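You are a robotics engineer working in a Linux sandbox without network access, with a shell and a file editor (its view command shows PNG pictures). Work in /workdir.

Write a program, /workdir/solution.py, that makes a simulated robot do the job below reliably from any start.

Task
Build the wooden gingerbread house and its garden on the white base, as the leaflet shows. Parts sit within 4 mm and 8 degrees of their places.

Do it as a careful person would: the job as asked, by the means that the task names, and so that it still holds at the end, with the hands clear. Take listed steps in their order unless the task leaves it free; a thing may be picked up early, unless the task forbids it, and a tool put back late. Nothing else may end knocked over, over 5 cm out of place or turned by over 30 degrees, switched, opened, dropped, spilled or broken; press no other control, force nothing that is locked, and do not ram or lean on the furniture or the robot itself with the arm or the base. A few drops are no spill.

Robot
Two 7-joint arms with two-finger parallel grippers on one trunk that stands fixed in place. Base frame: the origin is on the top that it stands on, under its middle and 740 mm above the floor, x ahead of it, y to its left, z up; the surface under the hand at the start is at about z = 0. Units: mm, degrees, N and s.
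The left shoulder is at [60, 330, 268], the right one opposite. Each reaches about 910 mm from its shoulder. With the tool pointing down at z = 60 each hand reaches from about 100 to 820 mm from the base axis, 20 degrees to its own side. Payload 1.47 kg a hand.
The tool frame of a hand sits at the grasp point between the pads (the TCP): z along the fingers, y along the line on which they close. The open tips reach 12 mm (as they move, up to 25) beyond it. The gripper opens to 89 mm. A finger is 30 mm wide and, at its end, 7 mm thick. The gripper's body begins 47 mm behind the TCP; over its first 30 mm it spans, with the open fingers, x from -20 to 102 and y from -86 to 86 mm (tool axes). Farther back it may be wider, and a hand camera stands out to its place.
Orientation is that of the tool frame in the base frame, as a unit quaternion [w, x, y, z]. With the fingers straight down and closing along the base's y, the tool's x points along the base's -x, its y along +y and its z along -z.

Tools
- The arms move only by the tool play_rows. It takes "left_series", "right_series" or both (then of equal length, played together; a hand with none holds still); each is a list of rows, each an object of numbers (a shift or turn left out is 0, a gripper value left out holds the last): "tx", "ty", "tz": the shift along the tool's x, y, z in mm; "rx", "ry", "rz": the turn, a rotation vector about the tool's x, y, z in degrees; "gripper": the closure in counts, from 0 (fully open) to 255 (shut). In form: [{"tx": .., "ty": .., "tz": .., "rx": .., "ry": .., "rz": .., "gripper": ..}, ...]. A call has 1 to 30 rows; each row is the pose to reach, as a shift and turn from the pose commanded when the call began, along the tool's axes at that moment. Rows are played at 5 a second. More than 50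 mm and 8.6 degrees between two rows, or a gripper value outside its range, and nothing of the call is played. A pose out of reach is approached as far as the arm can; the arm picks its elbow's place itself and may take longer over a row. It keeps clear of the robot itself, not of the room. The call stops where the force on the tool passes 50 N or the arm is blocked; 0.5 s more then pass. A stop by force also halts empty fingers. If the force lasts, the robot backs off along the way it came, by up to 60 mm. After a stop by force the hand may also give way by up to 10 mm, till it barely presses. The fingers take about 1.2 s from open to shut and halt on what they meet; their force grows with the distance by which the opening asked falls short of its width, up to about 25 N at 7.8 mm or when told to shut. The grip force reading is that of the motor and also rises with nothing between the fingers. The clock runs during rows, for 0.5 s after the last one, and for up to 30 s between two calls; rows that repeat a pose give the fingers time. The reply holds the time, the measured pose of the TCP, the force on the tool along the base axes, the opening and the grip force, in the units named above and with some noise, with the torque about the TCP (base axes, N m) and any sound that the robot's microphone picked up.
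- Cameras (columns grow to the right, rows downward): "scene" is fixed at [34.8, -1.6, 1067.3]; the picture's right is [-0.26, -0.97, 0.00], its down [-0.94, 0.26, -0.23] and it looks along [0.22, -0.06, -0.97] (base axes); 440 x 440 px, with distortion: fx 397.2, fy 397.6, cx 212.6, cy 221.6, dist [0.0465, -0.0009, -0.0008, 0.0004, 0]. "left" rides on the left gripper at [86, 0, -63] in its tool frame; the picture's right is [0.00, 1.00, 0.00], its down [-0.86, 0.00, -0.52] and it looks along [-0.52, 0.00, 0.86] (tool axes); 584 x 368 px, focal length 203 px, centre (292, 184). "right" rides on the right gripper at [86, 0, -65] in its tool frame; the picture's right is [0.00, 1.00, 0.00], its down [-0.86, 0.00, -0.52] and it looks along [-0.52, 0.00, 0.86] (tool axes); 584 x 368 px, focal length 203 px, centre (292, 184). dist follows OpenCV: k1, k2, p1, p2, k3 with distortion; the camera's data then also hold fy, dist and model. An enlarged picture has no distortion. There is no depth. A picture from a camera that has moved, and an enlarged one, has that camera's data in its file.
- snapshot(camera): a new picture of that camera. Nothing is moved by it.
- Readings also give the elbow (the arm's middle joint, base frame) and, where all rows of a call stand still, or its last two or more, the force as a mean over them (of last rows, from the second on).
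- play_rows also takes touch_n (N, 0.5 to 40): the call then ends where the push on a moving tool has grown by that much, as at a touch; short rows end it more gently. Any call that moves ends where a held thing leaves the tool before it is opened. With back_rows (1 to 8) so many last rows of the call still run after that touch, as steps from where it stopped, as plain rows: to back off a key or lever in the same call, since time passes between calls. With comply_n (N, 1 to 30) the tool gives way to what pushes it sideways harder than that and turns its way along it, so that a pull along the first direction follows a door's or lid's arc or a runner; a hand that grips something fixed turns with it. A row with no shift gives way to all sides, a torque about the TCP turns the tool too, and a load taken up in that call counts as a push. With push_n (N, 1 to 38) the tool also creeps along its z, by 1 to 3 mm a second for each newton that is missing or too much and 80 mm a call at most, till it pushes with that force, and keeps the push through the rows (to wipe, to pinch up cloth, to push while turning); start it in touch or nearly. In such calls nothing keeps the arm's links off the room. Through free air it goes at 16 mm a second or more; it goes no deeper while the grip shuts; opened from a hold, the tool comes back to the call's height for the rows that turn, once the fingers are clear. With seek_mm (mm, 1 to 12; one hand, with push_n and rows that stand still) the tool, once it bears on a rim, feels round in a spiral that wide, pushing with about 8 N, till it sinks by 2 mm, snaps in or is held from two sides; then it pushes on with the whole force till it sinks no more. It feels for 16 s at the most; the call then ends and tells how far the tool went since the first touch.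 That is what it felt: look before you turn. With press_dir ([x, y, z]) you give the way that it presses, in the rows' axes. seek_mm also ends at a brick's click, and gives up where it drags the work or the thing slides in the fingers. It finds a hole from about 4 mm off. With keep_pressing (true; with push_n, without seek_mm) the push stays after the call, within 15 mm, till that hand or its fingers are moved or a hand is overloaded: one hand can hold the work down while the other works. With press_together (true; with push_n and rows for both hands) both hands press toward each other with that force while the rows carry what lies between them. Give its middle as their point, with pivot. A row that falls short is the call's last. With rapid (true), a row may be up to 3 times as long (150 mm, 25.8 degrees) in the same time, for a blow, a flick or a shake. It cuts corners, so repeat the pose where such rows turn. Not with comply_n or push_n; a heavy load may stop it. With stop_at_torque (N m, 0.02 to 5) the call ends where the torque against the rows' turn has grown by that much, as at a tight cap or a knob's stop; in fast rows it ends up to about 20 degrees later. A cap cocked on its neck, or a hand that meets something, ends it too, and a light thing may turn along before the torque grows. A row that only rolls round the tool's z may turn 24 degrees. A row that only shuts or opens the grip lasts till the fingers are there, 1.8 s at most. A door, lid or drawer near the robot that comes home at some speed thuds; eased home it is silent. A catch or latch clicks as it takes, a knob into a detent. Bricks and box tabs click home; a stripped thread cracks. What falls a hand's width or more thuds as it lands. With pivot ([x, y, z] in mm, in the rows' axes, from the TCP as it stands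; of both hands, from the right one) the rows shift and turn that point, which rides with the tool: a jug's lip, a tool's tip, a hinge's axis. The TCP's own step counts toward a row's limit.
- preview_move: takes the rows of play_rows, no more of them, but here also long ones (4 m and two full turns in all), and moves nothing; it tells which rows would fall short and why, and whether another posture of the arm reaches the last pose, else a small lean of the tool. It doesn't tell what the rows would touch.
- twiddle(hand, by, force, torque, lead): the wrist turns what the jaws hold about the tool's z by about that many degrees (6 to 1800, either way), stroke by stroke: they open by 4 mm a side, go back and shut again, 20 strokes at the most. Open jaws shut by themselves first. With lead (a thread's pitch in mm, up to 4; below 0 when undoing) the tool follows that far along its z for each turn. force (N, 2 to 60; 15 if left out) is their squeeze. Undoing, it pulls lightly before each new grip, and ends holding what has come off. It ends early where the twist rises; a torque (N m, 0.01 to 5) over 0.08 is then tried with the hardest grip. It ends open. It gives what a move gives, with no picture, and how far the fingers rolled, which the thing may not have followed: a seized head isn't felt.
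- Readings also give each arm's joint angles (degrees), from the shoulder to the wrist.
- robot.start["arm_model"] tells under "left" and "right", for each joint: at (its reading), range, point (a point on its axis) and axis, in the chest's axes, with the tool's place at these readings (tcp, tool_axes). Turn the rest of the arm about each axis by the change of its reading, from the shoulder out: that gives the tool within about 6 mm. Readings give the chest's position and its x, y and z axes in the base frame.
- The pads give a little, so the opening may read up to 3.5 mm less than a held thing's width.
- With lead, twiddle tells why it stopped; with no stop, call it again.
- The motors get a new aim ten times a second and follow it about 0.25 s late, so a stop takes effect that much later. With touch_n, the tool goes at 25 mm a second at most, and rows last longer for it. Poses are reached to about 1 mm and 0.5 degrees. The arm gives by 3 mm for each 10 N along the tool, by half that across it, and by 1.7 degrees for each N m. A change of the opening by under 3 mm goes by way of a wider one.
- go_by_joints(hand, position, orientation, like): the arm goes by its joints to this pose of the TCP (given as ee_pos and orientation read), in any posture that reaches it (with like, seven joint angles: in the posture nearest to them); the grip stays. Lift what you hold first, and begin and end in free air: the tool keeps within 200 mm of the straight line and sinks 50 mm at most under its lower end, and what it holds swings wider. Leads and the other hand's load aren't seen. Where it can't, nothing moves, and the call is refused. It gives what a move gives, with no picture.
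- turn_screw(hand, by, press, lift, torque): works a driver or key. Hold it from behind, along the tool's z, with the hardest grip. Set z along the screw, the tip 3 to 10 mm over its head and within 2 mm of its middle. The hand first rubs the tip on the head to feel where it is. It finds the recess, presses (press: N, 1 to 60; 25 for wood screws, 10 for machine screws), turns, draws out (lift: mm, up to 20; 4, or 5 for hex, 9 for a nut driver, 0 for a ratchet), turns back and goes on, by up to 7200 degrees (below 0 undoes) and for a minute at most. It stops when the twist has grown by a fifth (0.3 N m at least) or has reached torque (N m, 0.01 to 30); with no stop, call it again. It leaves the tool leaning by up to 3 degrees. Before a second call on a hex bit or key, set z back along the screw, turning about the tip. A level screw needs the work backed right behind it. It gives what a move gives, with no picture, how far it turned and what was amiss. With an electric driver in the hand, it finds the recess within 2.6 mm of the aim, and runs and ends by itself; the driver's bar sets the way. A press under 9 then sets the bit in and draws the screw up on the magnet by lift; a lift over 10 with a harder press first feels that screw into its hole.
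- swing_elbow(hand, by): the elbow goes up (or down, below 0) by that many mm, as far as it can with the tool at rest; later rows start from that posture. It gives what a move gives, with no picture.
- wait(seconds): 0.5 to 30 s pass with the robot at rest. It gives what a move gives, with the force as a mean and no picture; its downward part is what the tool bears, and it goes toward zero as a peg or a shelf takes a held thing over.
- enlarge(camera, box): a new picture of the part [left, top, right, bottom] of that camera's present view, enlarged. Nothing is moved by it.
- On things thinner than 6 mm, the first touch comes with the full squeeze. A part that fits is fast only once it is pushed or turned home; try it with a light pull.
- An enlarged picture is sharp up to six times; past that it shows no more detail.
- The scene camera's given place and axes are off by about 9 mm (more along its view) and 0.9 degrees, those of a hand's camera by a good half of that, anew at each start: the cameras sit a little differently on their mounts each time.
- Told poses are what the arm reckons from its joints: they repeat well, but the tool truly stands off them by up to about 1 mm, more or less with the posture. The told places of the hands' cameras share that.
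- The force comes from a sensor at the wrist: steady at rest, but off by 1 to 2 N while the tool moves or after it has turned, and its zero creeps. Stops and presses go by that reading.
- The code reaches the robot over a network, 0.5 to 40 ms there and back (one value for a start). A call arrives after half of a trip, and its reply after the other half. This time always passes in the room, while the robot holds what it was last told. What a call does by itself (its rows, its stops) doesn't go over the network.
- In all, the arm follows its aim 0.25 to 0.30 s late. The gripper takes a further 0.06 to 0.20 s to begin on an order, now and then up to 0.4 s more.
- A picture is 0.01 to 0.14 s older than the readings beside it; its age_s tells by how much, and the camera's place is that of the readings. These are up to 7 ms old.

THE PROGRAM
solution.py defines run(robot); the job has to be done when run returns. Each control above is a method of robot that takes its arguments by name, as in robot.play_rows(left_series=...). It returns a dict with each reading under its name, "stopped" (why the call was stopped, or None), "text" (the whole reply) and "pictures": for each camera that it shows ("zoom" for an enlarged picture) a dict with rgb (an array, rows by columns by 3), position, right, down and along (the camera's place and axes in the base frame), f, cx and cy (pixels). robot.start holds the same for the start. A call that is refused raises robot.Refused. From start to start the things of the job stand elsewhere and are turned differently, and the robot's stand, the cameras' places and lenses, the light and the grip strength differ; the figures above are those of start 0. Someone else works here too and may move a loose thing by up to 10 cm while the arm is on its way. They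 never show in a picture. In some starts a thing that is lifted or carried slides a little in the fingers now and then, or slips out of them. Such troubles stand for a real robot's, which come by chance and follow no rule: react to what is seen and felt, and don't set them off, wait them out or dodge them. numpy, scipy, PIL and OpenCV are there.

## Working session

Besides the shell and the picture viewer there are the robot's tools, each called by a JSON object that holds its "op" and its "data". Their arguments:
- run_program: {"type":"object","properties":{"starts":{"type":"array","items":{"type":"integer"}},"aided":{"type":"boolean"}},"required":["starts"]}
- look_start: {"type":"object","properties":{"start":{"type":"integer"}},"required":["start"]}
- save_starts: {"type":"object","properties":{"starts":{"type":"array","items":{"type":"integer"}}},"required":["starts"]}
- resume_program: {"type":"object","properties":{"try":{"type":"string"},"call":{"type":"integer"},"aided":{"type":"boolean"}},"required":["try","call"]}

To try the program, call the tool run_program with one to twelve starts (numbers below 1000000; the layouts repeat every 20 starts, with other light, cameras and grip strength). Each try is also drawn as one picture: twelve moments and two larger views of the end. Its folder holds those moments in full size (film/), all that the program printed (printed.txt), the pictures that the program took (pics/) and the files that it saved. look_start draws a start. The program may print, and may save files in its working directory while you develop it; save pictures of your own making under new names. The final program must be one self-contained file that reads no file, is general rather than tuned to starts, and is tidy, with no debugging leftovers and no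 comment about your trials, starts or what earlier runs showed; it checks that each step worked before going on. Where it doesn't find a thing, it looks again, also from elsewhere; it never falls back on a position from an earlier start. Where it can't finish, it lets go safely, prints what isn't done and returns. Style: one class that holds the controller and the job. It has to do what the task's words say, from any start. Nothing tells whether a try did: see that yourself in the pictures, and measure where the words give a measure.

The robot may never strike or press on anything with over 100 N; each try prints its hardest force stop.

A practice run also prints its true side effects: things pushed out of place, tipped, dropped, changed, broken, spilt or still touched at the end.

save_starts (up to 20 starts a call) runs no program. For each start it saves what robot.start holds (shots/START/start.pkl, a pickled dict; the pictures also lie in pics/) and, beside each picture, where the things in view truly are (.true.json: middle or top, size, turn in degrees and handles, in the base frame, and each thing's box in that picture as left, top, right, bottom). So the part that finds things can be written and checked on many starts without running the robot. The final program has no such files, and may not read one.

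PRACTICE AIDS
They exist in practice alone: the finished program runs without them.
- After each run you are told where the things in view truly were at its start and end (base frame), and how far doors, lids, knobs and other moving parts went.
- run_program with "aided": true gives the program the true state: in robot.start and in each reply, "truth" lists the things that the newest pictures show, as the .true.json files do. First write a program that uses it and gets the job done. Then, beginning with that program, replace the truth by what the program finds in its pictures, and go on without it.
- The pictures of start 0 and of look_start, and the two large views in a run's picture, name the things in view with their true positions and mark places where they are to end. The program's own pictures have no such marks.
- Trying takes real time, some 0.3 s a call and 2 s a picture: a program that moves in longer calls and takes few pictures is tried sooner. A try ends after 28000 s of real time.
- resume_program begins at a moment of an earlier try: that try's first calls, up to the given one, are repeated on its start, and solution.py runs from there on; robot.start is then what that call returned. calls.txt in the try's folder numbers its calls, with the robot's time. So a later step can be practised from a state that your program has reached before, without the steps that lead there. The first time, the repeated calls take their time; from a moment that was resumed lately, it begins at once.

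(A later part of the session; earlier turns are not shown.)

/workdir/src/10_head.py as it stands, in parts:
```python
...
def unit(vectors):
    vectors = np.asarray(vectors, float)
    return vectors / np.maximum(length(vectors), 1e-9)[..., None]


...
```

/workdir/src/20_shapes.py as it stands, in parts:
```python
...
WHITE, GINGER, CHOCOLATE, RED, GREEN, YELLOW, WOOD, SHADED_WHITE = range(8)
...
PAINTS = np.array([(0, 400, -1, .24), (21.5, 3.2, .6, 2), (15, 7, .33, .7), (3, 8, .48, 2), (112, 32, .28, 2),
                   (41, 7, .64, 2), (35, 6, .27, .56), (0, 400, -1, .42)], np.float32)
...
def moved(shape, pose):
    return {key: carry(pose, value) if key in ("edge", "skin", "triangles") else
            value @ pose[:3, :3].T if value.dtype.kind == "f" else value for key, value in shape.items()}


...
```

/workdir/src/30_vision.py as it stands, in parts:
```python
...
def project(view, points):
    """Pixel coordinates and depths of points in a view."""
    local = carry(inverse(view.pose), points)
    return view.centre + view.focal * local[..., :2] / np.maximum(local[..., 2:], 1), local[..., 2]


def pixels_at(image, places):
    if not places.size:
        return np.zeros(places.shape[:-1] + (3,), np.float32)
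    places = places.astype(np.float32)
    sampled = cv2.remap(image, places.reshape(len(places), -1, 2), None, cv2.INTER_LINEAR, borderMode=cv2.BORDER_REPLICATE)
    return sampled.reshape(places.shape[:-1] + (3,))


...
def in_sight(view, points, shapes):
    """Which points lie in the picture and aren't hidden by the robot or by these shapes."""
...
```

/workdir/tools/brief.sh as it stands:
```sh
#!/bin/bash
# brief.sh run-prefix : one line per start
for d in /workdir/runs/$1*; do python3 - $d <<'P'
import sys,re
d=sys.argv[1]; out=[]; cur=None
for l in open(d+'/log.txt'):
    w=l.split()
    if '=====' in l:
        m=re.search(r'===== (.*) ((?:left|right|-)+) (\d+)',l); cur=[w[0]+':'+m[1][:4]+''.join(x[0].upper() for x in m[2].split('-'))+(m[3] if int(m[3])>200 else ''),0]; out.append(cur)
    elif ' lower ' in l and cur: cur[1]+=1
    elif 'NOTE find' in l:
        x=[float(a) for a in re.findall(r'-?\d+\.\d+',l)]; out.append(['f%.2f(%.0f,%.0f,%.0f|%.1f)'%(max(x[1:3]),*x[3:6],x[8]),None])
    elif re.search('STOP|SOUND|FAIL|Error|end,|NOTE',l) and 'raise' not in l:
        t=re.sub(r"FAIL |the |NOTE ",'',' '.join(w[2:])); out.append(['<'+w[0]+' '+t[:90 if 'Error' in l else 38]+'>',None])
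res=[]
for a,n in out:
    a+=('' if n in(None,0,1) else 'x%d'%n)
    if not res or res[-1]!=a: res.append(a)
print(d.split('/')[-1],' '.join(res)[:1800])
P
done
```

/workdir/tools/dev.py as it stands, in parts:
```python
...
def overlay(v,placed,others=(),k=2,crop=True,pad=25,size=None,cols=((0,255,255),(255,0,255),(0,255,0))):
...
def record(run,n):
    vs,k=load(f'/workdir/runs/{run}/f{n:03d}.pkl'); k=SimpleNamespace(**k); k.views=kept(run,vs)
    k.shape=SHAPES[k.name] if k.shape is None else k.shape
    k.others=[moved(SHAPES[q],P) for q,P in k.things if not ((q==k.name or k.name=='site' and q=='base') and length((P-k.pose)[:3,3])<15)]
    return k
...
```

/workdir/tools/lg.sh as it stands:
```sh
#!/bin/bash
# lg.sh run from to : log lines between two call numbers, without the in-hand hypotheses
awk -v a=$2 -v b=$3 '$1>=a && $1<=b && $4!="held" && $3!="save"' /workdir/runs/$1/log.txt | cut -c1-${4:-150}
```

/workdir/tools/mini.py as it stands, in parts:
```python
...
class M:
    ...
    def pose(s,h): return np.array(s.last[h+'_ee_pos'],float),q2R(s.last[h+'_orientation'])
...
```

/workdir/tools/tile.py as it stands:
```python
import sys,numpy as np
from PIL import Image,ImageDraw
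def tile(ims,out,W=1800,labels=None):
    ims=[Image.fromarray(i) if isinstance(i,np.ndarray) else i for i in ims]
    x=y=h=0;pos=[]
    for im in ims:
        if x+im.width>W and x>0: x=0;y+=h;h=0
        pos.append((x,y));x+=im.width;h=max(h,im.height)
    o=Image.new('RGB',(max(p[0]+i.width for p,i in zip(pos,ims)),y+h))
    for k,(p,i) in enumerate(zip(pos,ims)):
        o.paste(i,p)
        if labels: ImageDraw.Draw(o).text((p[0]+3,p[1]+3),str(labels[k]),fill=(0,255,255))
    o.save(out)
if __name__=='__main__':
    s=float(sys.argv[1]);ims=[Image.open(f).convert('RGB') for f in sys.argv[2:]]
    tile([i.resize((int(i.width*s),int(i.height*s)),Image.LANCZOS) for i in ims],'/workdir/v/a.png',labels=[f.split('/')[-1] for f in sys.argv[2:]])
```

{"op": "run_program", "data": {"starts": [129,116,117,118,119,120,130,134,128,122,124,127]}}

```text
start 129: the program ran to its end; ended at 1055 s after 708 calls; force stops 0; side effects: none; picture: runs/034_start129/film.png
truly, at the start (base frame, mm): snow base middle [355.0, 130.0, 11.0], turned -90.0 degrees; side wall middle [324.0, 454.0, 54.0], turned -89.0 degrees; side wall middle [256.0, 454.0, 54.0], turned -89.0 degrees; gable wall middle [460.0, 456.0, 72.0], turned -89.0 degrees; gable wall middle [392.0, 455.0, 72.0], turned -89.0 degrees; roof panel middle [180.0, -149.0, 19.0], turned -21.0 degrees; roof panel middle [425.0, -92.0, 33.0], turned -90.0 degrees; icing ridge middle [400.0, -185.0, 29.0], turned -90.0 degrees; chimney middle [183.0, -275.0, 11.0], turned 58.0 degrees; toy door middle [257.0, 317.0, 42.0], turned -89.0 degrees; tree base middle [393.0, 318.0, 43.0], turned -89.0 degrees; tree top middle [461.0, 319.0, 51.0], turned -89.0 degrees; cookie figure middle [325.0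, 317.0, 50.0], turned -89.0 degrees; candy post middle [207.0, 70.0, 30.0], turned 100.0 degrees; candy post middle [244.0, -316.0, 30.0], turned 104.0 degrees; gingerbread house leaflet middle [627.0, 144.0, 133.0], turned -91.0 degrees
truly, at the end (base frame, mm): snow base middle [355.0, 130.0, 11.0], turned -90.0 degrees; side wall middle [380.0, 216.0, 54.0], turned -180.0 degrees; side wall middle [380.0, 124.0, 54.0], turned -180.0 degrees; gable wall middle [336.0, 170.0, 84.0], turned -90.0 degrees; gable wall middle [424.0, 170.0, 84.0], turned 90.0 degrees; roof panel middle [381.0, 123.0, 124.0], turned 90.0 degrees; roof panel middle [381.0, 217.0, 124.0], turned -90.0 degrees; icing ridge middle [381.0, 170.0, 158.0], turned -90.0 degrees; chimney middle [382.0, 170.0, 177.0], turned -180.0 degrees; toy door middle [323.0, 170.0, 42.0], turned 90.0 degrees; tree base middle [405.0, 44.0, 43.0], turned 90.0 degrees; tree top middle [406.0, 43.0, 63.0], turned 0.0 degrees; cookie figure middle [297.0, 52.0, 50.0], turned 90.0 degrees; candy post middle [281.0, 218.0, 40.0], turned -140.0 degrees; candy post middle [281.0, 122.0, 40.0], turned 56.0 degrees; wall board middle [358.0, 403.0, 11.0], turned -89.0 degrees
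Trouble: there is less room round the chimney than it seemed
Trouble: the candy post isn't where it was
The house and its garden are built.

start 116: the program ran to its end; ended at 1917 s after 1375 calls; force stops 0; side effects: none; picture: runs/034_start116/film.png
truly, at the start (base frame, mm): snow base middle [266.0, 75.0, 11.0], turned -94.0 degrees; side wall middle [279.0, 416.0, 54.0], turned -94.0 degrees; side wall middle [211.0, 420.0, 54.0], turned -94.0 degrees; gable wall middle [415.0, 407.0, 72.0], turned -94.0 degrees; gable wall middle [347.0, 411.0, 72.0], turned -94.0 degrees; roof panel middle [106.0, -175.0, 18.0], turned -24.0 degrees; roof panel middle [375.0, -142.0, 33.0], turned -90.0 degrees; icing ridge middle [350.0, -234.0, 29.0], turned -90.0 degrees; chimney middle [328.0, -370.0, 11.0], turned -173.0 degrees; toy door middle [203.0, 283.0, 42.0], turned -94.0 degrees; tree base middle [338.0, 275.0, 43.0], turned -94.0 degrees; tree top middle [406.0, 270.0, 51.0], turned -94.0 degrees; cookie figure middle [270.0, 279.0, 50.0], turned -94.0 degrees; candy post middle [257.0, -187.0, 40.0], turned 74.0 degrees; candy post middle [254.0, -281.0, 40.0], turned 70.0 degrees; gingerbread house leaflet middle [580.0, 80.0, 133.0], turned -90.0 degrees
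truly, at the end (base frame, mm): snow base middle [266.0, 75.0, 11.0], turned -94.0 degrees; side wall middle [297.0, 158.0, 54.0], turned 176.0 degrees; side wall middle [291.0, 67.0, 54.0], turned 176.0 degrees; gable wall middle [338.0, 109.0, 84.0], turned 86.0 degrees; gable wall middle [250.0, 115.0, 84.0], turned -94.0 degrees; roof panel middle [291.0, 65.0, 124.0], turned -94.0 degrees; roof panel middle [298.0, 159.0, 124.0], turned -94.0 degrees; icing ridge middle [295.0, 112.0, 158.0], turned -94.0 degrees; chimney middle [295.0, 112.0, 177.0], turned 176.0 degrees; toy door middle [237.0, 117.0, 42.0], turned 86.0 degrees; tree base middle [310.0, -15.0, 43.0], turned 86.0 degrees; tree top middle [311.0, -15.0, 63.0], turned -4.0 degrees; cookie figure middle [203.0, 1.0, 50.0], turned 86.0 degrees; candy post middle [192.0, 71.0, 40.0], turned -30.0 degrees; candy post middle [199.0, 167.0, 40.0], turned -99.0 degrees; wall board middle [310.0, 362.0, 11.0], turned -94.0 degrees
Trouble: the candy post slipped out of the fingers
Trouble: the roof panel doesn't sit right
Trouble: the roof panel can't be taken as it lies
Trouble: a roof panel can't be found
Trouble: the roof panel can't be taken as it lies
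Trouble: a roof panel can't be found
Trouble: a roof panel can't be found
Trouble: a roof panel can't be found
Trouble: a roof panel can't be found
Not done: roof panel

start 117: the program ran to its end; ended at 885 s after 617 calls; force stops 0; side effects: none; picture: runs/034_start117/film.png
truly, at the start (base frame, mm): snow base middle [308.0, -118.0, 11.0], turned -18.0 degrees; side wall middle [282.0, 221.0, 54.0], turned -90.0 degrees; side wall middle [214.0, 220.0, 54.0], turned -90.0 degrees; gable wall middle [418.0, 222.0, 72.0], turned -90.0 degrees; gable wall middle [350.0, 222.0, 72.0], turned -90.0 degrees; roof panel middle [248.0, -339.0, 33.0], turned -90.0 degrees; roof panel middle [388.0, -339.0, 33.0], turned -90.0 degrees; icing ridge middle [232.0, -587.0, 19.0], turned -101.0 degrees; chimney middle [303.0, -418.0, 26.0], turned 87.0 degrees; toy door middle [215.0, 83.0, 42.0], turned -90.0 degrees; tree base middle [351.0, 85.0, 43.0], turned -90.0 degrees; tree top middle [419.0, 85.0, 51.0], turned -90.0 degrees; cookie figure middle [283.0, 84.0, 50.0], turned -90.0 degrees; candy post middle [306.0, -468.0, 40.0], turned 53.0 degrees; gingerbread house leaflet middle [580.0, -120.0, 133.0], turned -90.0 degrees; wall board middle [316.0, 169.0, 11.0], turned -90.0 degrees
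truly, at the end (base frame, mm): snow base middle [308.0, -118.0, 11.0], turned -18.0 degrees; side wall middle [321.0, -96.0, 54.0], turned -107.0 degrees; side wall middle [233.0, -68.0, 54.0], turned 73.0 degrees; gable wall middle [264.0, -124.0, 84.0], turned 163.0 degrees; gable wall middle [291.0, -40.0, 84.0], turned 163.0 degrees; roof panel middle [322.0, -96.0, 124.0], turned -17.0 degrees; roof panel middle [233.0, -68.0, 124.0], turned -17.0 degrees; icing ridge middle [278.0, -81.0, 158.0], turned -17.0 degrees; chimney middle [277.0, -82.0, 177.0], turned 163.0 degrees; toy door middle [260.0, -136.0, 42.0], turned 163.0 degrees; tree base middle [405.0, -96.0, 43.0], turned 163.0 degrees; tree top middle [406.0, -96.0, 63.0], turned -107.0 degrees; cookie figure middle [365.0, -197.0, 50.0], turned 163.0 degrees; candy post middle [293.0, -191.0, 40.0], turned -92.0 degrees; candy post middle [201.0, -162.0, 40.0], turned -38.0 degrees; wall board middle [316.0, 169.0, 11.0], turned -90.0 degrees
The house and its garden are built.

start 118: the program ran to its end; ended at 892 s after 635 calls; force stops 0; side effects: none; picture: runs/034_start118/film.png
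truly, at the start (base frame, mm): snow base middle [265.0, 15.0, 11.0], turned 174.0 degrees; side wall middle [323.0, 350.0, 54.0], turned -85.0 degrees; side wall middle [255.0, 343.0, 54.0], turned -85.0 degrees; gable wall middle [458.0, 362.0, 72.0], turned -85.0 degrees; gable wall middle [391.0, 356.0, 72.0], turned -85.0 degrees; roof panel middle [288.0, -194.0, 33.0], turned -89.0 degrees; roof panel middle [500.0, -339.0, 23.0], turned 158.0 degrees; icing ridge middle [314.0, -355.0, 29.0], turned -3.0 degrees; chimney middle [513.0, -236.0, 16.0], turned 176.0 degrees; toy door middle [268.0, 207.0, 42.0], turned -85.0 degrees; tree base middle [403.0, 220.0, 43.0], turned -85.0 degrees; tree top middle [471.0, 226.0, 51.0], turned -85.0 degrees; cookie figure middle [336.0, 213.0, 50.0], turned -85.0 degrees; candy post middle [378.0, -127.0, 15.0], turned -66.0 degrees; candy post middle [187.0, -335.0, 30.0], turned 19.0 degrees; gingerbread house leaflet middle [630.0, 30.0, 133.0], turned -90.0 degrees
truly, at the end (base frame, mm): snow base middle [265.0, 15.0, 11.0], turned 174.0 degrees; side wall middle [349.0, -18.0, 54.0], turned -96.0 degrees; side wall middle [257.0, -10.0, 54.0], turned 84.0 degrees; gable wall middle [299.0, -58.0, 84.0], turned -5.0 degrees; gable wall middle [308.0, 30.0, 84.0], turned 175.0 degrees; roof panel middle [257.0, -10.0, 124.0], turned 174.0 degrees; roof panel middle [350.0, -18.0, 124.0], turned 174.0 degrees; icing ridge middle [303.0, -13.0, 158.0], turned -6.0 degrees; chimney middle [303.0, -13.0, 177.0], turned 174.0 degrees; toy door middle [308.0, 42.0, 42.0], turned -5.0 degrees; tree base middle [174.0, -27.0, 43.0], turned 174.0 degrees; tree top middle [174.0, -27.0, 63.0], turned -95.0 degrees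; cookie figure middle [193.0, 80.0, 50.0], turned -6.0 degrees; candy post middle [264.0, 89.0, 40.0], turned -71.0 degrees; candy post middle [360.0, 79.0, 40.0], turned 84.0 degrees; wall board middle [362.0, 301.0, 11.0], turned -85.0 degrees
Trouble: the gable wall slipped out of the fingers
The house and its garden are built.

start 119: the program ran to its end; ended at 794 s after 579 calls; force stops 0; side effects: none; picture: runs/034_start119/film.png
truly, at the start (base frame, mm): snow base middle [306.0, 21.0, 11.0], turned 5.0 degrees; side wall middle [308.0, 358.0, 54.0], turned -83.0 degrees; gable wall middle [443.0, 375.0, 72.0], turned -83.0 degrees; gable wall middle [375.0, 366.0, 72.0], turned -83.0 degrees; roof panel middle [304.0, -182.0, 33.0], turned -91.0 degrees; roof panel middle [444.0, -185.0, 33.0], turned -91.0 degrees; icing ridge middle [495.0, -394.0, 27.0], turned 9.0 degrees; chimney middle [315.0, -371.0, 26.0], turned -77.0 degrees; toy door middle [258.0, 213.0, 42.0], turned -83.0 degrees; tree base middle [393.0, 230.0, 43.0], turned -83.0 degrees; tree top middle [460.0, 239.0, 51.0], turned -83.0 degrees; cookie figure middle [325.0, 222.0, 50.0], turned -83.0 degrees; candy post middle [434.0, -343.0, 40.0], turned 135.0 degrees; candy post middle [164.0, -216.0, 30.0], turned -129.0 degrees; gingerbread house leaflet middle [631.0, 26.0, 133.0], turned -90.0 degrees; wall board middle [348.0, 310.0, 11.0], turned -83.0 degrees
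truly, at the end (base frame, mm): snow base middle [306.0, 21.0, 11.0], turned 5.0 degrees; side wall middle [310.0, 47.0, 54.0], turned -85.0 degrees; side wall middle [218.0, 38.0, 54.0], turned -85.0 degrees; gable wall middle [260.0, 86.0, 84.0], turned 5.0 degrees; gable wall middle [269.0, -1.0, 84.0], turned -174.0 degrees; roof panel middle [218.0, 38.0, 124.0], turned -174.0 degrees; roof panel middle [311.0, 47.0, 124.0], turned 6.0 degrees; icing ridge middle [264.0, 43.0, 158.0], turned 6.0 degrees; chimney middle [264.0, 43.0, 177.0], turned -84.0 degrees; toy door middle [269.0, -14.0, 42.0], turned -174.0 degrees; tree base middle [387.0, 79.0, 43.0], turned 6.0 degrees; tree top middle [388.0, 79.0, 63.0], turned -84.0 degrees; cookie figure middle [389.0, -29.0, 50.0], turned -174.0 degrees; candy post middle [321.0, -52.0, 40.0], turned 49.0 degrees; candy post middle [225.0, -61.0, 40.0], turned 128.0 degrees; wall board middle [348.0, 310.0, 11.0], turned -83.0 degrees
The house and its garden are built.

start 120: the program ran to its end; ended at 852 s after 608 calls; force stops 0; side effects: none; picture: runs/034_start120/film.png
truly, at the start (base frame, mm): snow base middle [306.0, -91.0, 11.0], turned -178.0 degrees; side wall middle [331.0, 268.0, 54.0], turned -95.0 degrees; side wall middle [263.0, 274.0, 54.0], turned -95.0 degrees; gable wall middle [467.0, 257.0, 72.0], turned -95.0 degrees; gable wall middle [399.0, 263.0, 72.0], turned -95.0 degrees; roof panel middle [182.0, -344.0, 19.0], turned -4.0 degrees; roof panel middle [425.0, -292.0, 33.0], turned -90.0 degrees; icing ridge middle [436.0, -415.0, 29.0], turned -90.0 degrees; chimney middle [255.0, -549.0, 16.0], turned -47.0 degrees; toy door middle [252.0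, 138.0, 42.0], turned -95.0 degrees; tree base middle [387.0, 126.0, 43.0], turned -95.0 degrees; tree top middle [455.0, 121.0, 51.0], turned -95.0 degrees; cookie figure middle [320.0, 132.0, 50.0], turned -95.0 degrees; candy post middle [200.0, -497.0, 30.0], turned 39.0 degrees; candy post middle [478.0, -496.0, 30.0], turned -79.0 degrees; wall board middle [361.0, 214.0, 11.0], turned -95.0 degrees
truly, at the end (base frame, mm): snow base middle [306.0, -91.0, 11.0], turned -178.0 degrees; side wall middle [394.0, -112.0, 54.0], turned -88.0 degrees; side wall middle [302.0, -116.0, 54.0], turned 92.0 degrees; gable wall middle [350.0, -158.0, 84.0], turned 2.0 degrees; gable wall middle [346.0, -70.0, 84.0], turned -178.0 degrees; roof panel middle [395.0, -113.0, 124.0], turned -178.0 degrees; roof panel middle [302.0, -116.0, 124.0], turned -178.0 degrees; icing ridge middle [348.0, -116.0, 158.0], turned -178.0 degrees; chimney middle [349.0, -116.0, 177.0], turned 2.0 degrees; toy door middle [345.0, -58.0, 42.0], turned 3.0 degrees; tree base middle [223.0, -145.0, 43.0], turned -178.0 degrees; tree top middle [223.0, -144.0, 63.0], turned -87.0 degrees; cookie figure middle [226.0, -37.0, 50.0], turned 2.0 degrees; candy post middle [391.0, -14.0, 40.0], turned 155.0 degrees; candy post middle [295.0, -18.0, 40.0], turned 24.0 degrees; wall board middle [361.0, 214.0, 11.0], turned -95.0 degrees
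The house and its garden are built.

start 130: the program ran to its end; ended at 1084 s after 740 calls; force stops 0; side effects: none; picture: runs/034_start130/film.png
truly, at the start (base frame, mm): snow base middle [207.0, -48.0, 11.0], turned 3.0 degrees; side wall middle [325.0, 258.0, 54.0], turned -89.0 degrees; side wall middle [257.0, 257.0, 54.0], turned -89.0 degrees; gable wall middle [461.0, 261.0, 72.0], turned -89.0 degrees; gable wall middle [393.0, 260.0, 72.0], turned -89.0 degrees; roof panel middle [285.0, -292.0, 33.0], turned -90.0 degrees; roof panel middle [440.0, -124.0, 13.0], turned -62.0 degrees; icing ridge middle [490.0, -376.0, 23.0], turned 0.0 degrees; chimney middle [325.0, -521.0, 11.0], turned -10.0 degrees; toy door middle [260.0, 120.0, 42.0], turned -89.0 degrees; tree base middle [396.0, 123.0, 43.0], turned -89.0 degrees; tree top middle [464.0, 124.0, 51.0], turned -89.0 degrees; cookie figure middle [328.0, 121.0, 50.0], turned -89.0 degrees; candy post middle [291.0, -423.0, 40.0], turned 149.0 degrees; candy post middle [167.0, -279.0, 30.0], turned 148.0 degrees; gingerbread house leaflet middle [630.0, -70.0, 133.0], turned -90.0 degrees
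truly, at the end (base frame, mm): snow base middle [207.0, -48.0, 11.0], turned 3.0 degrees; side wall middle [211.0, -22.0, 54.0], turned -87.0 degrees; side wall middle [119.0, -28.0, 54.0], turned -87.0 degrees; gable wall middle [163.0, 19.0, 84.0], turned 3.0 degrees; gable wall middle [168.0, -69.0, 84.0], turned -177.0 degrees; roof panel middle [119.0, -27.0, 124.0], turned -177.0 degrees; roof panel middle [213.0, -22.0, 124.0], turned 3.0 degrees; icing ridge middle [166.0, -24.0, 158.0], turned 3.0 degrees; chimney middle [166.0, -24.0, 177.0], turned -87.0 degrees; toy door middle [168.0, -82.0, 42.0], turned -177.0 degrees; tree base middle [290.0, 7.0, 43.0], turned -177.0 degrees; tree top middle [290.0, 7.0, 63.0], turned -87.0 degrees; cookie figure middle [288.0, -101.0, 50.0], turned 3.0 degrees; candy post middle [123.0, -127.0, 40.0], turned 43.0 degrees; candy post middle [219.0, -122.0, 40.0], turned 77.0 degrees; wall board middle [360.0, 207.0, 11.0], turned -89.0 degrees
Trouble: the side wall slipped out of the fingers
Trouble: the ridge slipped out of the fingers
The house and its garden are built.

start 134: the program ran to its end; ended at 952 s after 657 calls; force stops 0; side effects: none; picture: runs/034_start134/film.png
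truly, at the start (base frame, mm): snow base middle [374.0, 198.0, 11.0], turned -1.0 degrees; side wall middle [301.0, 540.0, 54.0], turned -80.0 degrees; side wall middle [234.0, 528.0, 54.0], turned -80.0 degrees; gable wall middle [435.0, 565.0, 72.0], turned -80.0 degrees; gable wall middle [368.0, 552.0, 72.0], turned -80.0 degrees; roof panel middle [157.0, -128.0, 18.0], turned -55.0 degrees; roof panel middle [425.0, 8.0, 33.0], turned -90.0 degrees; icing ridge middle [165.0, 113.0, 19.0], turned 19.0 degrees; chimney middle [429.0, -236.0, 16.0], turned 107.0 degrees; toy door middle [259.0, 393.0, 42.0], turned -80.0 degrees; tree base middle [393.0, 417.0, 43.0], turned -80.0 degrees; tree top middle [459.0, 430.0, 51.0], turned -80.0 degrees; cookie figure middle [326.0, 405.0, 50.0], turned -80.0 degrees; candy post middle [519.0, -50.0, 30.0], turned 69.0 degrees; candy post middle [325.0, -129.0, 40.0], turned 176.0 degrees; roof board middle [355.0, -60.0, 11.0], turned -90.0 degrees
truly, at the end (base frame, mm): snow base middle [374.0, 198.0, 11.0], turned -1.0 degrees; side wall middle [289.0, 226.0, 54.0], turned -91.0 degrees; side wall middle [381.0, 224.0, 54.0], turned -91.0 degrees; gable wall middle [334.0, 181.0, 84.0], turned 178.0 degrees; gable wall middle [336.0, 269.0, 84.0], turned 179.0 degrees; roof panel middle [382.0, 224.0, 124.0], turned -1.0 degrees; roof panel middle [289.0, 225.0, 124.0], turned 179.0 degrees; icing ridge middle [335.0, 225.0, 158.0], turned 179.0 degrees; chimney middle [335.0, 225.0, 177.0], turned 179.0 degrees; toy door middle [334.0, 168.0, 42.0], turned 179.0 degrees; tree base middle [461.0, 247.0, 43.0], turned 178.0 degrees; tree top middle [462.0, 246.0, 63.0], turned 88.0 degrees; cookie figure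 middle [451.0, 139.0, 50.0], turned 179.0 degrees; candy post middle [381.0, 124.0, 40.0], turned 108.0 degrees; candy post middle [285.0, 126.0, 40.0], turned 155.0 degrees; napkin middle [345.0, -379.0, 21.0], its own corners [[372.0, -303.0, 1.0], [422.0, -384.0, 1.0], [329.0, -491.0, 1.0], [260.0, -427.0, 1.0]], 27% lying open
The house and its garden are built.

start 128: the program ran to its end; ended at 896 s after 631 calls; force stops 0; side effects: none; picture: runs/034_start128/film.png
truly, at the start (base frame, mm): snow base middle [280.0, -101.0, 11.0], turned -175.0 degrees; side wall middle [324.0, 259.0, 54.0], turned -86.0 degrees; side wall middle [257.0, 255.0, 54.0], turned -86.0 degrees; gable wall middle [460.0, 268.0, 72.0], turned -86.0 degrees; gable wall middle [392.0, 263.0, 72.0], turned -86.0 degrees; roof panel middle [285.0, -292.0, 33.0], turned -90.0 degrees; roof panel middle [425.0, -292.0, 33.0], turned -90.0 degrees; icing ridge middle [321.0, -499.0, 28.0], turned 12.0 degrees; chimney middle [527.0, -405.0, 11.0], turned 116.0 degrees; toy door middle [265.0, 118.0, 42.0], turned -86.0 degrees; tree base middle [401.0, 127.0, 43.0], turned -86.0 degrees; tree top middle [469.0, 131.0, 51.0], turned -86.0 degrees; cookie figure middle [333.0, 122.0, 50.0], turned -86.0 degrees; candy post middle [225.0, -369.0, 40.0], turned 89.0 degrees; candy post middle [490.0, -497.0, 30.0], turned 34.0 degrees; wall board middle [362.0, 209.0, 11.0], turned -86.0 degrees
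truly, at the end (base frame, mm): snow base middle [280.0, -101.0, 11.0], turned -175.0 degrees; side wall middle [368.0, -118.0, 54.0], turned -84.0 degrees; side wall middle [277.0, -126.0, 54.0], turned 96.0 degrees; gable wall middle [327.0, -165.0, 84.0], turned 6.0 degrees; gable wall middle [318.0, -78.0, 84.0], turned -175.0 degrees; roof panel middle [276.0, -126.0, 124.0], turned -174.0 degrees; roof panel middle [369.0, -117.0, 124.0], turned 6.0 degrees; icing ridge middle [323.0, -121.0, 158.0], turned 6.0 degrees; chimney middle [323.0, -121.0, 177.0], turned 95.0 degrees; toy door middle [317.0, -66.0, 42.0], turned -175.0 degrees; tree base middle [199.0, -159.0, 43.0], turned -175.0 degrees; tree top middle [199.0, -158.0, 63.0], turned -84.0 degrees; cookie figure middle [197.0, -51.0, 50.0], turned -174.0 degrees; candy post middle [265.0, -28.0, 40.0], turned 177.0 degrees; candy post middle [361.0, -19.0, 40.0], turned 135.0 degrees; wall board middle [362.0, 209.0, 11.0], turned -86.0 degrees
The house and its garden are built.

start 122: the program ran to its end; ended at 877 s after 605 calls; force stops 0; side effects: none; picture: runs/034_start122/film.png
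truly, at the start (base frame, mm): snow base middle [184.0, 154.0, 11.0], turned 0.0 degrees; side wall middle [334.0, 458.0, 54.0], turned -87.0 degrees; side wall middle [266.0, 454.0, 54.0], turned -87.0 degrees; gable wall middle [470.0, 464.0, 72.0], turned -87.0 degrees; gable wall middle [402.0, 461.0, 72.0], turned -87.0 degrees; roof panel middle [186.0, -154.0, 19.0], turned 9.0 degrees; roof panel middle [429.0, -61.0, 33.0], turned -89.0 degrees; icing ridge middle [173.0, 18.0, 19.0], turned -91.0 degrees; chimney middle [390.0, -181.0, 26.0], turned 39.0 degrees; toy door middle [273.0, 318.0, 42.0], turned -87.0 degrees; tree base middle [409.0, 324.0, 43.0], turned -87.0 degrees; tree top middle [477.0, 328.0, 51.0], turned -87.0 degrees; cookie figure middle [341.0, 321.0, 50.0], turned -87.0 degrees; candy post middle [348.0, -208.0, 40.0], turned -19.0 degrees; candy post middle [248.0, -269.0, 30.0], turned -152.0 degrees; gingerbread house leaflet middle [630.0, 130.0, 133.0], turned -90.0 degrees
truly, at the end (base frame, mm): snow base middle [184.0, 154.0, 11.0], turned 0.0 degrees; side wall middle [98.0, 179.0, 54.0], turned 90.0 degrees; side wall middle [190.0, 179.0, 54.0], turned 90.0 degrees; gable wall middle [144.0, 134.0, 84.0], turned -180.0 degrees; gable wall middle [143.0, 222.0, 84.0], turned 0.0 degrees; roof panel middle [190.0, 179.0, 124.0], turned -180.0 degrees; roof panel middle [97.0, 178.0, 124.0], turned -180.0 degrees; icing ridge middle [144.0, 178.0, 158.0], turned 0.0 degrees; chimney middle [144.0, 178.0, 177.0], turned 0.0 degrees; toy door middle [145.0, 122.0, 42.0], turned -180.0 degrees; tree base middle [271.0, 204.0, 43.0], turned -180.0 degrees; tree top middle [271.0, 204.0, 63.0], turned 90.0 degrees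; cookie figure middle [263.0, 97.0, 50.0], turned 0.0 degrees; candy post middle [193.0, 81.0, 40.0], turned 30.0 degrees; candy post middle [97.0, 80.0, 40.0], turned 100.0 degrees; wall board middle [371.0, 407.0, 11.0], turned -87.0 degrees
The house and its garden are built.

start 124: the program ran to its end; ended at 784 s after 569 calls; force stops 0; side effects: none; picture: runs/034_start124/film.png
truly, at the start (base frame, mm): snow base middle [284.0, 24.0, 11.0], turned 0.0 degrees; side wall middle [320.0, 367.0, 54.0], turned -92.0 degrees; side wall middle [252.0, 368.0, 54.0], turned -92.0 degrees; gable wall middle [456.0, 363.0, 72.0], turned -92.0 degrees; gable wall middle [388.0, 365.0, 72.0], turned -92.0 degrees; roof panel middle [180.0, -191.0, 19.0], turned 33.0 degrees; roof panel middle [450.0, -398.0, 22.0], turned 103.0 degrees; icing ridge middle [509.0, -250.0, 27.0], turned -91.0 degrees; chimney middle [196.0, -324.0, 16.0], turned -179.0 degrees; toy door middle [248.0, 231.0, 42.0], turned -92.0 degrees; tree base middle [384.0, 228.0, 43.0], turned -92.0 degrees; tree top middle [452.0, 226.0, 51.0], turned -92.0 degrees; cookie figure middle [316.0, 230.0, 50.0], turned -92.0 degrees; candy post middle [486.0, -93.0, 30.0], turned -108.0 degrees; candy post middle [444.0, -73.0, 30.0], turned 151.0 degrees; wall board middle [353.0, 314.0, 11.0], turned -92.0 degrees
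truly, at the end (base frame, mm): snow base middle [284.0, 24.0, 11.0], turned 0.0 degrees; side wall middle [198.0, 49.0, 54.0], turned 90.0 degrees; side wall middle [290.0, 49.0, 54.0], turned -90.0 degrees; gable wall middle [243.0, 93.0, 84.0], turned 0.0 degrees; gable wall middle [243.0, 5.0, 84.0], turned -180.0 degrees; roof panel middle [290.0, 48.0, 124.0], turned 180.0 degrees; roof panel middle [197.0, 48.0, 124.0], turned 0.0 degrees; icing ridge middle [243.0, 49.0, 158.0], turned 0.0 degrees; chimney middle [243.0, 49.0, 177.0], turned -90.0 degrees; toy door middle [244.0, -8.0, 42.0], turned -179.0 degrees; tree base middle [370.0, 74.0, 43.0], turned 0.0 degrees; tree top middle [370.0, 73.0, 63.0], turned 90.0 degrees; cookie figure middle [362.0, -34.0, 50.0], turned -180.0 degrees; candy post middle [291.0, -50.0, 40.0], turned 28.0 degrees; candy post middle [196.0, -50.0, 40.0], turned 148.0 degrees; wall board middle [353.0, 314.0, 11.0], turned -92.0 degrees
The house and its garden are built.

start 127: the program ran to its end; ended at 903 s after 617 calls; force stops 0; side effects: none; picture: runs/034_start127/film.png
truly, at the start (base frame, mm): snow base middle [237.0, -26.0, 11.0], turned -17.0 degrees; side wall middle [292.0, 318.0, 54.0], turned -90.0 degrees; side wall middle [224.0, 318.0, 54.0], turned -90.0 degrees; gable wall middle [428.0, 318.0, 72.0], turned -90.0 degrees; gable wall middle [360.0, 318.0, 72.0], turned -90.0 degrees; roof panel middle [235.0, -242.0, 33.0], turned -90.0 degrees; roof panel middle [375.0, -242.0, 33.0], turned -90.0 degrees; icing ridge middle [433.0, -446.0, 23.0], turned 116.0 degrees; chimney middle [258.0, -473.0, 11.0], turned -156.0 degrees; toy door middle [223.0, 181.0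, 42.0], turned -90.0 degrees; tree base middle [359.0, 181.0, 43.0], turned -90.0 degrees; tree top middle [427.0, 181.0, 51.0], turned -90.0 degrees; cookie figure middle [291.0, 181.0, 50.0], turned -90.0 degrees; candy post middle [257.0, -395.0, 40.0], turned -13.0 degrees; candy post middle [152.0, -474.0, 30.0], turned -31.0 degrees; gingerbread house leaflet middle [580.0, -20.0, 133.0], turned -90.0 degrees
truly, at the end (base frame, mm): snow base middle [237.0, -26.0, 11.0], turned -17.0 degrees; side wall middle [250.0, -4.0, 54.0], turned -107.0 degrees; side wall middle [162.0, 23.0, 54.0], turned -107.0 degrees; gable wall middle [218.0, 51.0, 84.0], turned 163.0 degrees; gable wall middle [193.0, -33.0, 84.0], turned 163.0 degrees; roof panel middle [250.0, -4.0, 124.0], turned -17.0 degrees; roof panel middle [160.0, 23.0, 124.0], turned 163.0 degrees; icing ridge middle [206.0, 11.0, 158.0], turned 163.0 degrees; chimney middle [206.0, 11.0, 177.0], turned 73.0 degrees; toy door middle [190.0, -45.0, 42.0], turned 163.0 degrees; tree base middle [333.0, -3.0, 43.0], turned -17.0 degrees; tree top middle [334.0, -3.0, 63.0], turned -107.0 degrees; cookie figure middle [295.0, -104.0, 50.0], turned 163.0 degrees; candy post middle [131.0, -71.0, 40.0], turned -115.0 degrees; candy post middle [222.0, -99.0, 40.0], turned -64.0 degrees; wall board middle [326.0, 266.0, 11.0], turned -90.0 degrees
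The house and its garden are built.
```

```bash
cd /workdir; cp solution.py data/good_034.py; tools/brief.sh 034_start116; tools/brief.sh 034_start129; grep -n "doubt" runs/034*/log.txt | cut -c1-120
```

```text
034_start116 f0.81(350,-234,28|1.0) f0.83(255,-281,41|1.0) f0.72(258,-186,40|1.0) f0.68(329,-370,11|-0.0) 108:sideL 143:sideL 179:gablL 214:gablL 249:doorR 286:roofL 322:roofL 360:ridgL 394:chimR243 429:treeR 466:treeL 502:candL <522 STOP go_by_joints stopped (left hand):> <522 candy post slipped out of fingers> f0.96(258,-174,26|-0.2) 537:candR 572:candLR411 633:figuL <676 doubt roof panel 0.49 [0.73 0.46]> <684 doubt roof panel 0.47 [0.96 0.67]> f0.52(295,98,90|-0.0) f0.19(283,168,72|-0.2) <731 roof panel doesn't sit right> <731 roof panel can't be taken as it lies> f0.13(286,135,58|-0.0) <849 a roof panel can't be found> f0.56(292,71,96|-0.6) f0.17(300,176,94|-0.3) <889 roof panel can't be taken as it lies> f0.14(293,172,61|-0.4) <1007 a roof panel can't be found> f0.17(299,181,76|-0.3) <1125 a roof panel can't be found> f0.19(285,136,80|-0.0) f0.15(281,166,69|-0.2) <1249 a roof panel can't be found> f0.32(288,95,84|-0.2) f0.19(286,174,41|-0.5) <1373 a roof panel can't be found> <1375 end, real 3729 s>
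034_start129 f0.66(207,71,31|1.0) f0.79(244,-316,30|1.0) f0.70(183,-274,11|0.0) 97:sideL 131:sideL 167:gablL 202:gablL 238:doorL 273:roofL 308:roofL 340:ridgL 374:chimRLR921 <407 there is less room round chimney than > f0.96(380,-22,18|0.6) 426:chimL 460:treeL 496:treeL 532:candRx2 570:candR <578 candy post isn't where it was> f0.93(227,-333,9|0.2) 591:candLR485 646:figuL <690 doubt candy post 0.53 [0.77 0.38]> <698 doubt roof panel 0.53 [1.17 0.62]> <708 end, real 2229 s>
runs/034_start116/log.txt:376:676 1014s NOTE doubt roof panel 0.49 [0.73 0.46]
runs/034_start116/log.txt:380:684 1026s NOTE doubt roof panel 0.47 [0.96 0.67]
runs/034_start120/log.txt:329:598 834s NOTE doubt figure 0.51 [2.96 0.93]
runs/034_start128/log.txt:339:619 876s NOTE doubt figure 0.44 [1.11 0.32]
runs/034_start129/log.txt:376:690 1027s NOTE doubt candy post 0.53 [0.77 0.38]
runs/034_start129/log.txt:392:698 1036s NOTE doubt roof panel 0.53 [1.17 0.62]
```

```bash
cd /workdir && tools/lg.sh 034_start116 660 731 130; grep -h "doubt" runs/03[23]*/log.txt | cut -c1-120; cat tools/show.py
```

```text
661 996s hold [-0.05 -0.20 0.01 -0.19 -0.18 -0.07]
662 996s #218 site site 0.88(0.88 0.81) n302 [1.42 -1.56 0.07 -0.03 -0.06 -0.06]
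664 1001s lower [0.25 -0.01 0.38 -0.10 -0.18 -0.14] F[-0.3, 0.6, 0.7] M[-0.02, -0.06, 0.0] w8.0
670 1007s #219 site site 0.73(0.75 0.77) n1309 [0.44 0.66 -0.28 0.05 0.23 0.12]
670 1007s #220 look figure 0.91(0.91 0.92) n152 [-0.08 -0.88 0.83 0.02 0.26 0.07]
670 1007s placed figure [-0.26 -0.87 0.83 0.02 0.26 0.07]
676 1014s #221 site site 0.76(0.80 0.75) n3071 [0.60 0.59 0.16 -0.28 -0.14 -0.16]
676 1014s #222 look figure 0.78(0.80 0.76) n263 [-0.15 -0.88 -0.96 0.34 -0.07 0.05]
676 1014s placed figure [-0.10 -0.64 -0.96 0.34 -0.07 0.05]
676 1014s #223 site site 0.76(0.79 0.75) n3176 [-0.02 -0.05 0.08 -0.02 0.01 -0.04]
676 1014s #224 look candy post 0.56(0.63 0.66) n152 [-0.04 -0.03 -1.38 0.19 0.09 -0.01]
676 1014s placed candy post [-0.09 0.07 -1.38 0.19 0.09 -0.01]
676 1014s #225 site site 0.76(0.79 0.76) n3209 [0.01 -0.00 -0.02 -0.00 -0.01 -0.00]
676 1014s #226 look candy post 0.81(0.81 0.83) n121 [0.21 -0.32 -1.94 0.02 -0.21 0.02]
676 1014s placed candy post [0.32 -0.31 -1.93 0.02 -0.21 0.02]
676 1014s #227 site site 0.70(0.79 0.66) n3005 [-0.03 -0.01 0.03 0.01 0.01 -0.01]
676 1014s #228 look tree top 0.87(0.87 0.84) n273 [0.26 -0.34 -1.81 -0.02 -0.17 0.18]
676 1014s placed tree top [0.39 -0.35 -1.81 -0.02 -0.17 0.18]
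676 1014s #229 site site 0.74(0.78 0.73) n3021 [0.01 0.05 0.05 0.12 0.11 -0.00]
676 1014s #230 look chimney 0.87(0.87 0.87) n308 [0.48 0.53 -0.09 -0.06 0.01 0.12]
676 1014s placed chimney [0.47 0.52 -0.09 -0.06 0.01 0.12]
676 1014s #231 site site 0.79(0.81 0.78) n2964 [0.09 -0.04 -0.30 -0.11 -0.15 -0.03]
676 1014s #232 look roof panel 0.49(0.73 0.35) n385 [-0.62 -0.17 0.34 0.42 -0.09 -0.07]
676 1014s placed roof panel [-0.60 -0.07 0.34 0.42 -0.09 -0.07]
676 1014s NOTE doubt roof panel 0.49 [0.73 0.46]
684 1026s #233 site site 0.77(0.79 0.78) n4455 [0.15 0.69 0.16 -0.06 -0.02 0.02]
684 1026s #234 look roof panel 0.47(0.79 0.27) n1356 [-0.94 -0.18 -0.11 0.64 0.06 -0.06]
684 1026s placed roof panel [-0.95 -0.04 -0.11 0.64 0.06 -0.06]
684 1026s NOTE doubt roof panel 0.47 [0.96 0.67]
691 1030s #235 anyhow roof panel 0.34(0.55 0.53) n237 
697 1041s #236 anyhow roof panel 0.52(0.52 0.81) n253 
697 1041s NOTE find roof panel 0.34 0.52 0.00 [294.93 98.34 90.28] [-1.00 -0.00 -0.02]
704 1051s #237 anyhow roof panel 0.35(0.60 0.24) n374 
710 1062s #238 anyhow roof panel 0.19(0.32 0.24) n372 
710 1062s NOTE find roof panel 0.35 0.19 0.00 [282.73 168.08 72.29] [-0.77 0.60 -0.23]
717 1072s #239 anyhow roof panel 0.18(0.35 0.16) n835 
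724 1081s #240 anyhow roof panel 0.27(0.45 0.25) n238 
731 1088s #241 anyhow roof panel 0.17(0.31 0.20) n489 
731 1088s FAIL the roof panel doesn't sit right 
731 1088s FAIL the roof panel can't be taken as it lies 
342 490s NOTE doubt door 0.00 [0.00 0.00]
745 1024s NOTE doubt ridge 0.53 [0.38 1.12]
753 1036s NOTE doubt ridge 0.71 [9.73 0.82]
828 1133s NOTE doubt candy post 0.52 [1.07 0.37]
582 807s NOTE doubt candy post 0.48 [0.57 0.23]
590 816s NOTE doubt roof panel 0.51 [0.76 0.26]
601 889s NOTE doubt candy post 0.51 [1.00 0.19]
594 830s NOTE doubt candy post 0.53 [0.52 0.63]
562 775s NOTE doubt candy post 0.54 [0.61 0.22]
exec(open('/workdir/tools/dev.py').read())
# show.py size run n n [run n ..]  (n or n:k for view k)
size=int(sys.argv[1]); ims=[]; lab=[]
for a in sys.argv[2:]:
    if 'start' in a: run=a; continue
    n=int(a.split(':')[0]); k=record(run,n)
    for v in ([k.views[int(a.split(':')[1])]] if ':' in a else k.views[-2:]): ims.append(overlay(v,[moved(k.shape,k.pose)],k.others,size=size,crop=False)); lab.append(f'{run[-2:]} {n} {k.tag} {k.name}')
tile(ims,'/workdir/v/a.png',labels=lab)
```

```bash
cd /workdir && python3 - <<'E'
exec(open('/workdir/tools/dev.py').read())
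ims=[]
for run,n,js in (('034_start116',232,(0,1)),('034_start116',234,(1,3))):
    k=record(run,n)
    for j in js:
        v=k.views[j]; ims.append(overlay(v,[moved(k.shape,k.pose)],k.others,size=600,crop=False))
        sh=moved(k.shape,k.pose); idx=np.flatnonzero(np.sum(unit(v.pose[:3,3]-sh['skin'])*sh['outward'],1)>.2); idx=idx[in_sight(v,sh['skin'][idx],[sh,*k.others])]
        c=pixels_at(v.image,project(v,sh['skin'][idx])[0])*v.balance
        if len(c): print(n,j,len(idx),np.median(cv2.cvtColor(c.reshape(1,-1,3).astype(np.float32),cv2.COLOR_RGB2HSV)[0],0),v.balance)
tile(ims,'v/a.png'); print(PAINTS, CHOCOLATE)
E
```

```text
232 0 50 [29.32  0.49 79.13] [0.95 1.   1.13]
232 1 589 [18.97  0.78 32.04] [0.95 1.   1.13]
234 1 595 [17.64  0.8  26.82] [0.95 1.   1.13]
234 3 720 [17.37  0.8  27.73] [0.95 1.   1.13]
[[  0.   400.    -1.     0.24]
 [ 21.5    3.2    0.6    2.  ]
 [ 15.     7.     0.33   0.7 ]
 [  3.     8.     0.48   2.  ]
 [112.    32.     0.28   2.  ]
 [ 41.     7.     0.64   2.  ]
 [ 35.     6.     0.27   0.56]
 [  0.   400.    -1.     0.42]] 2
```

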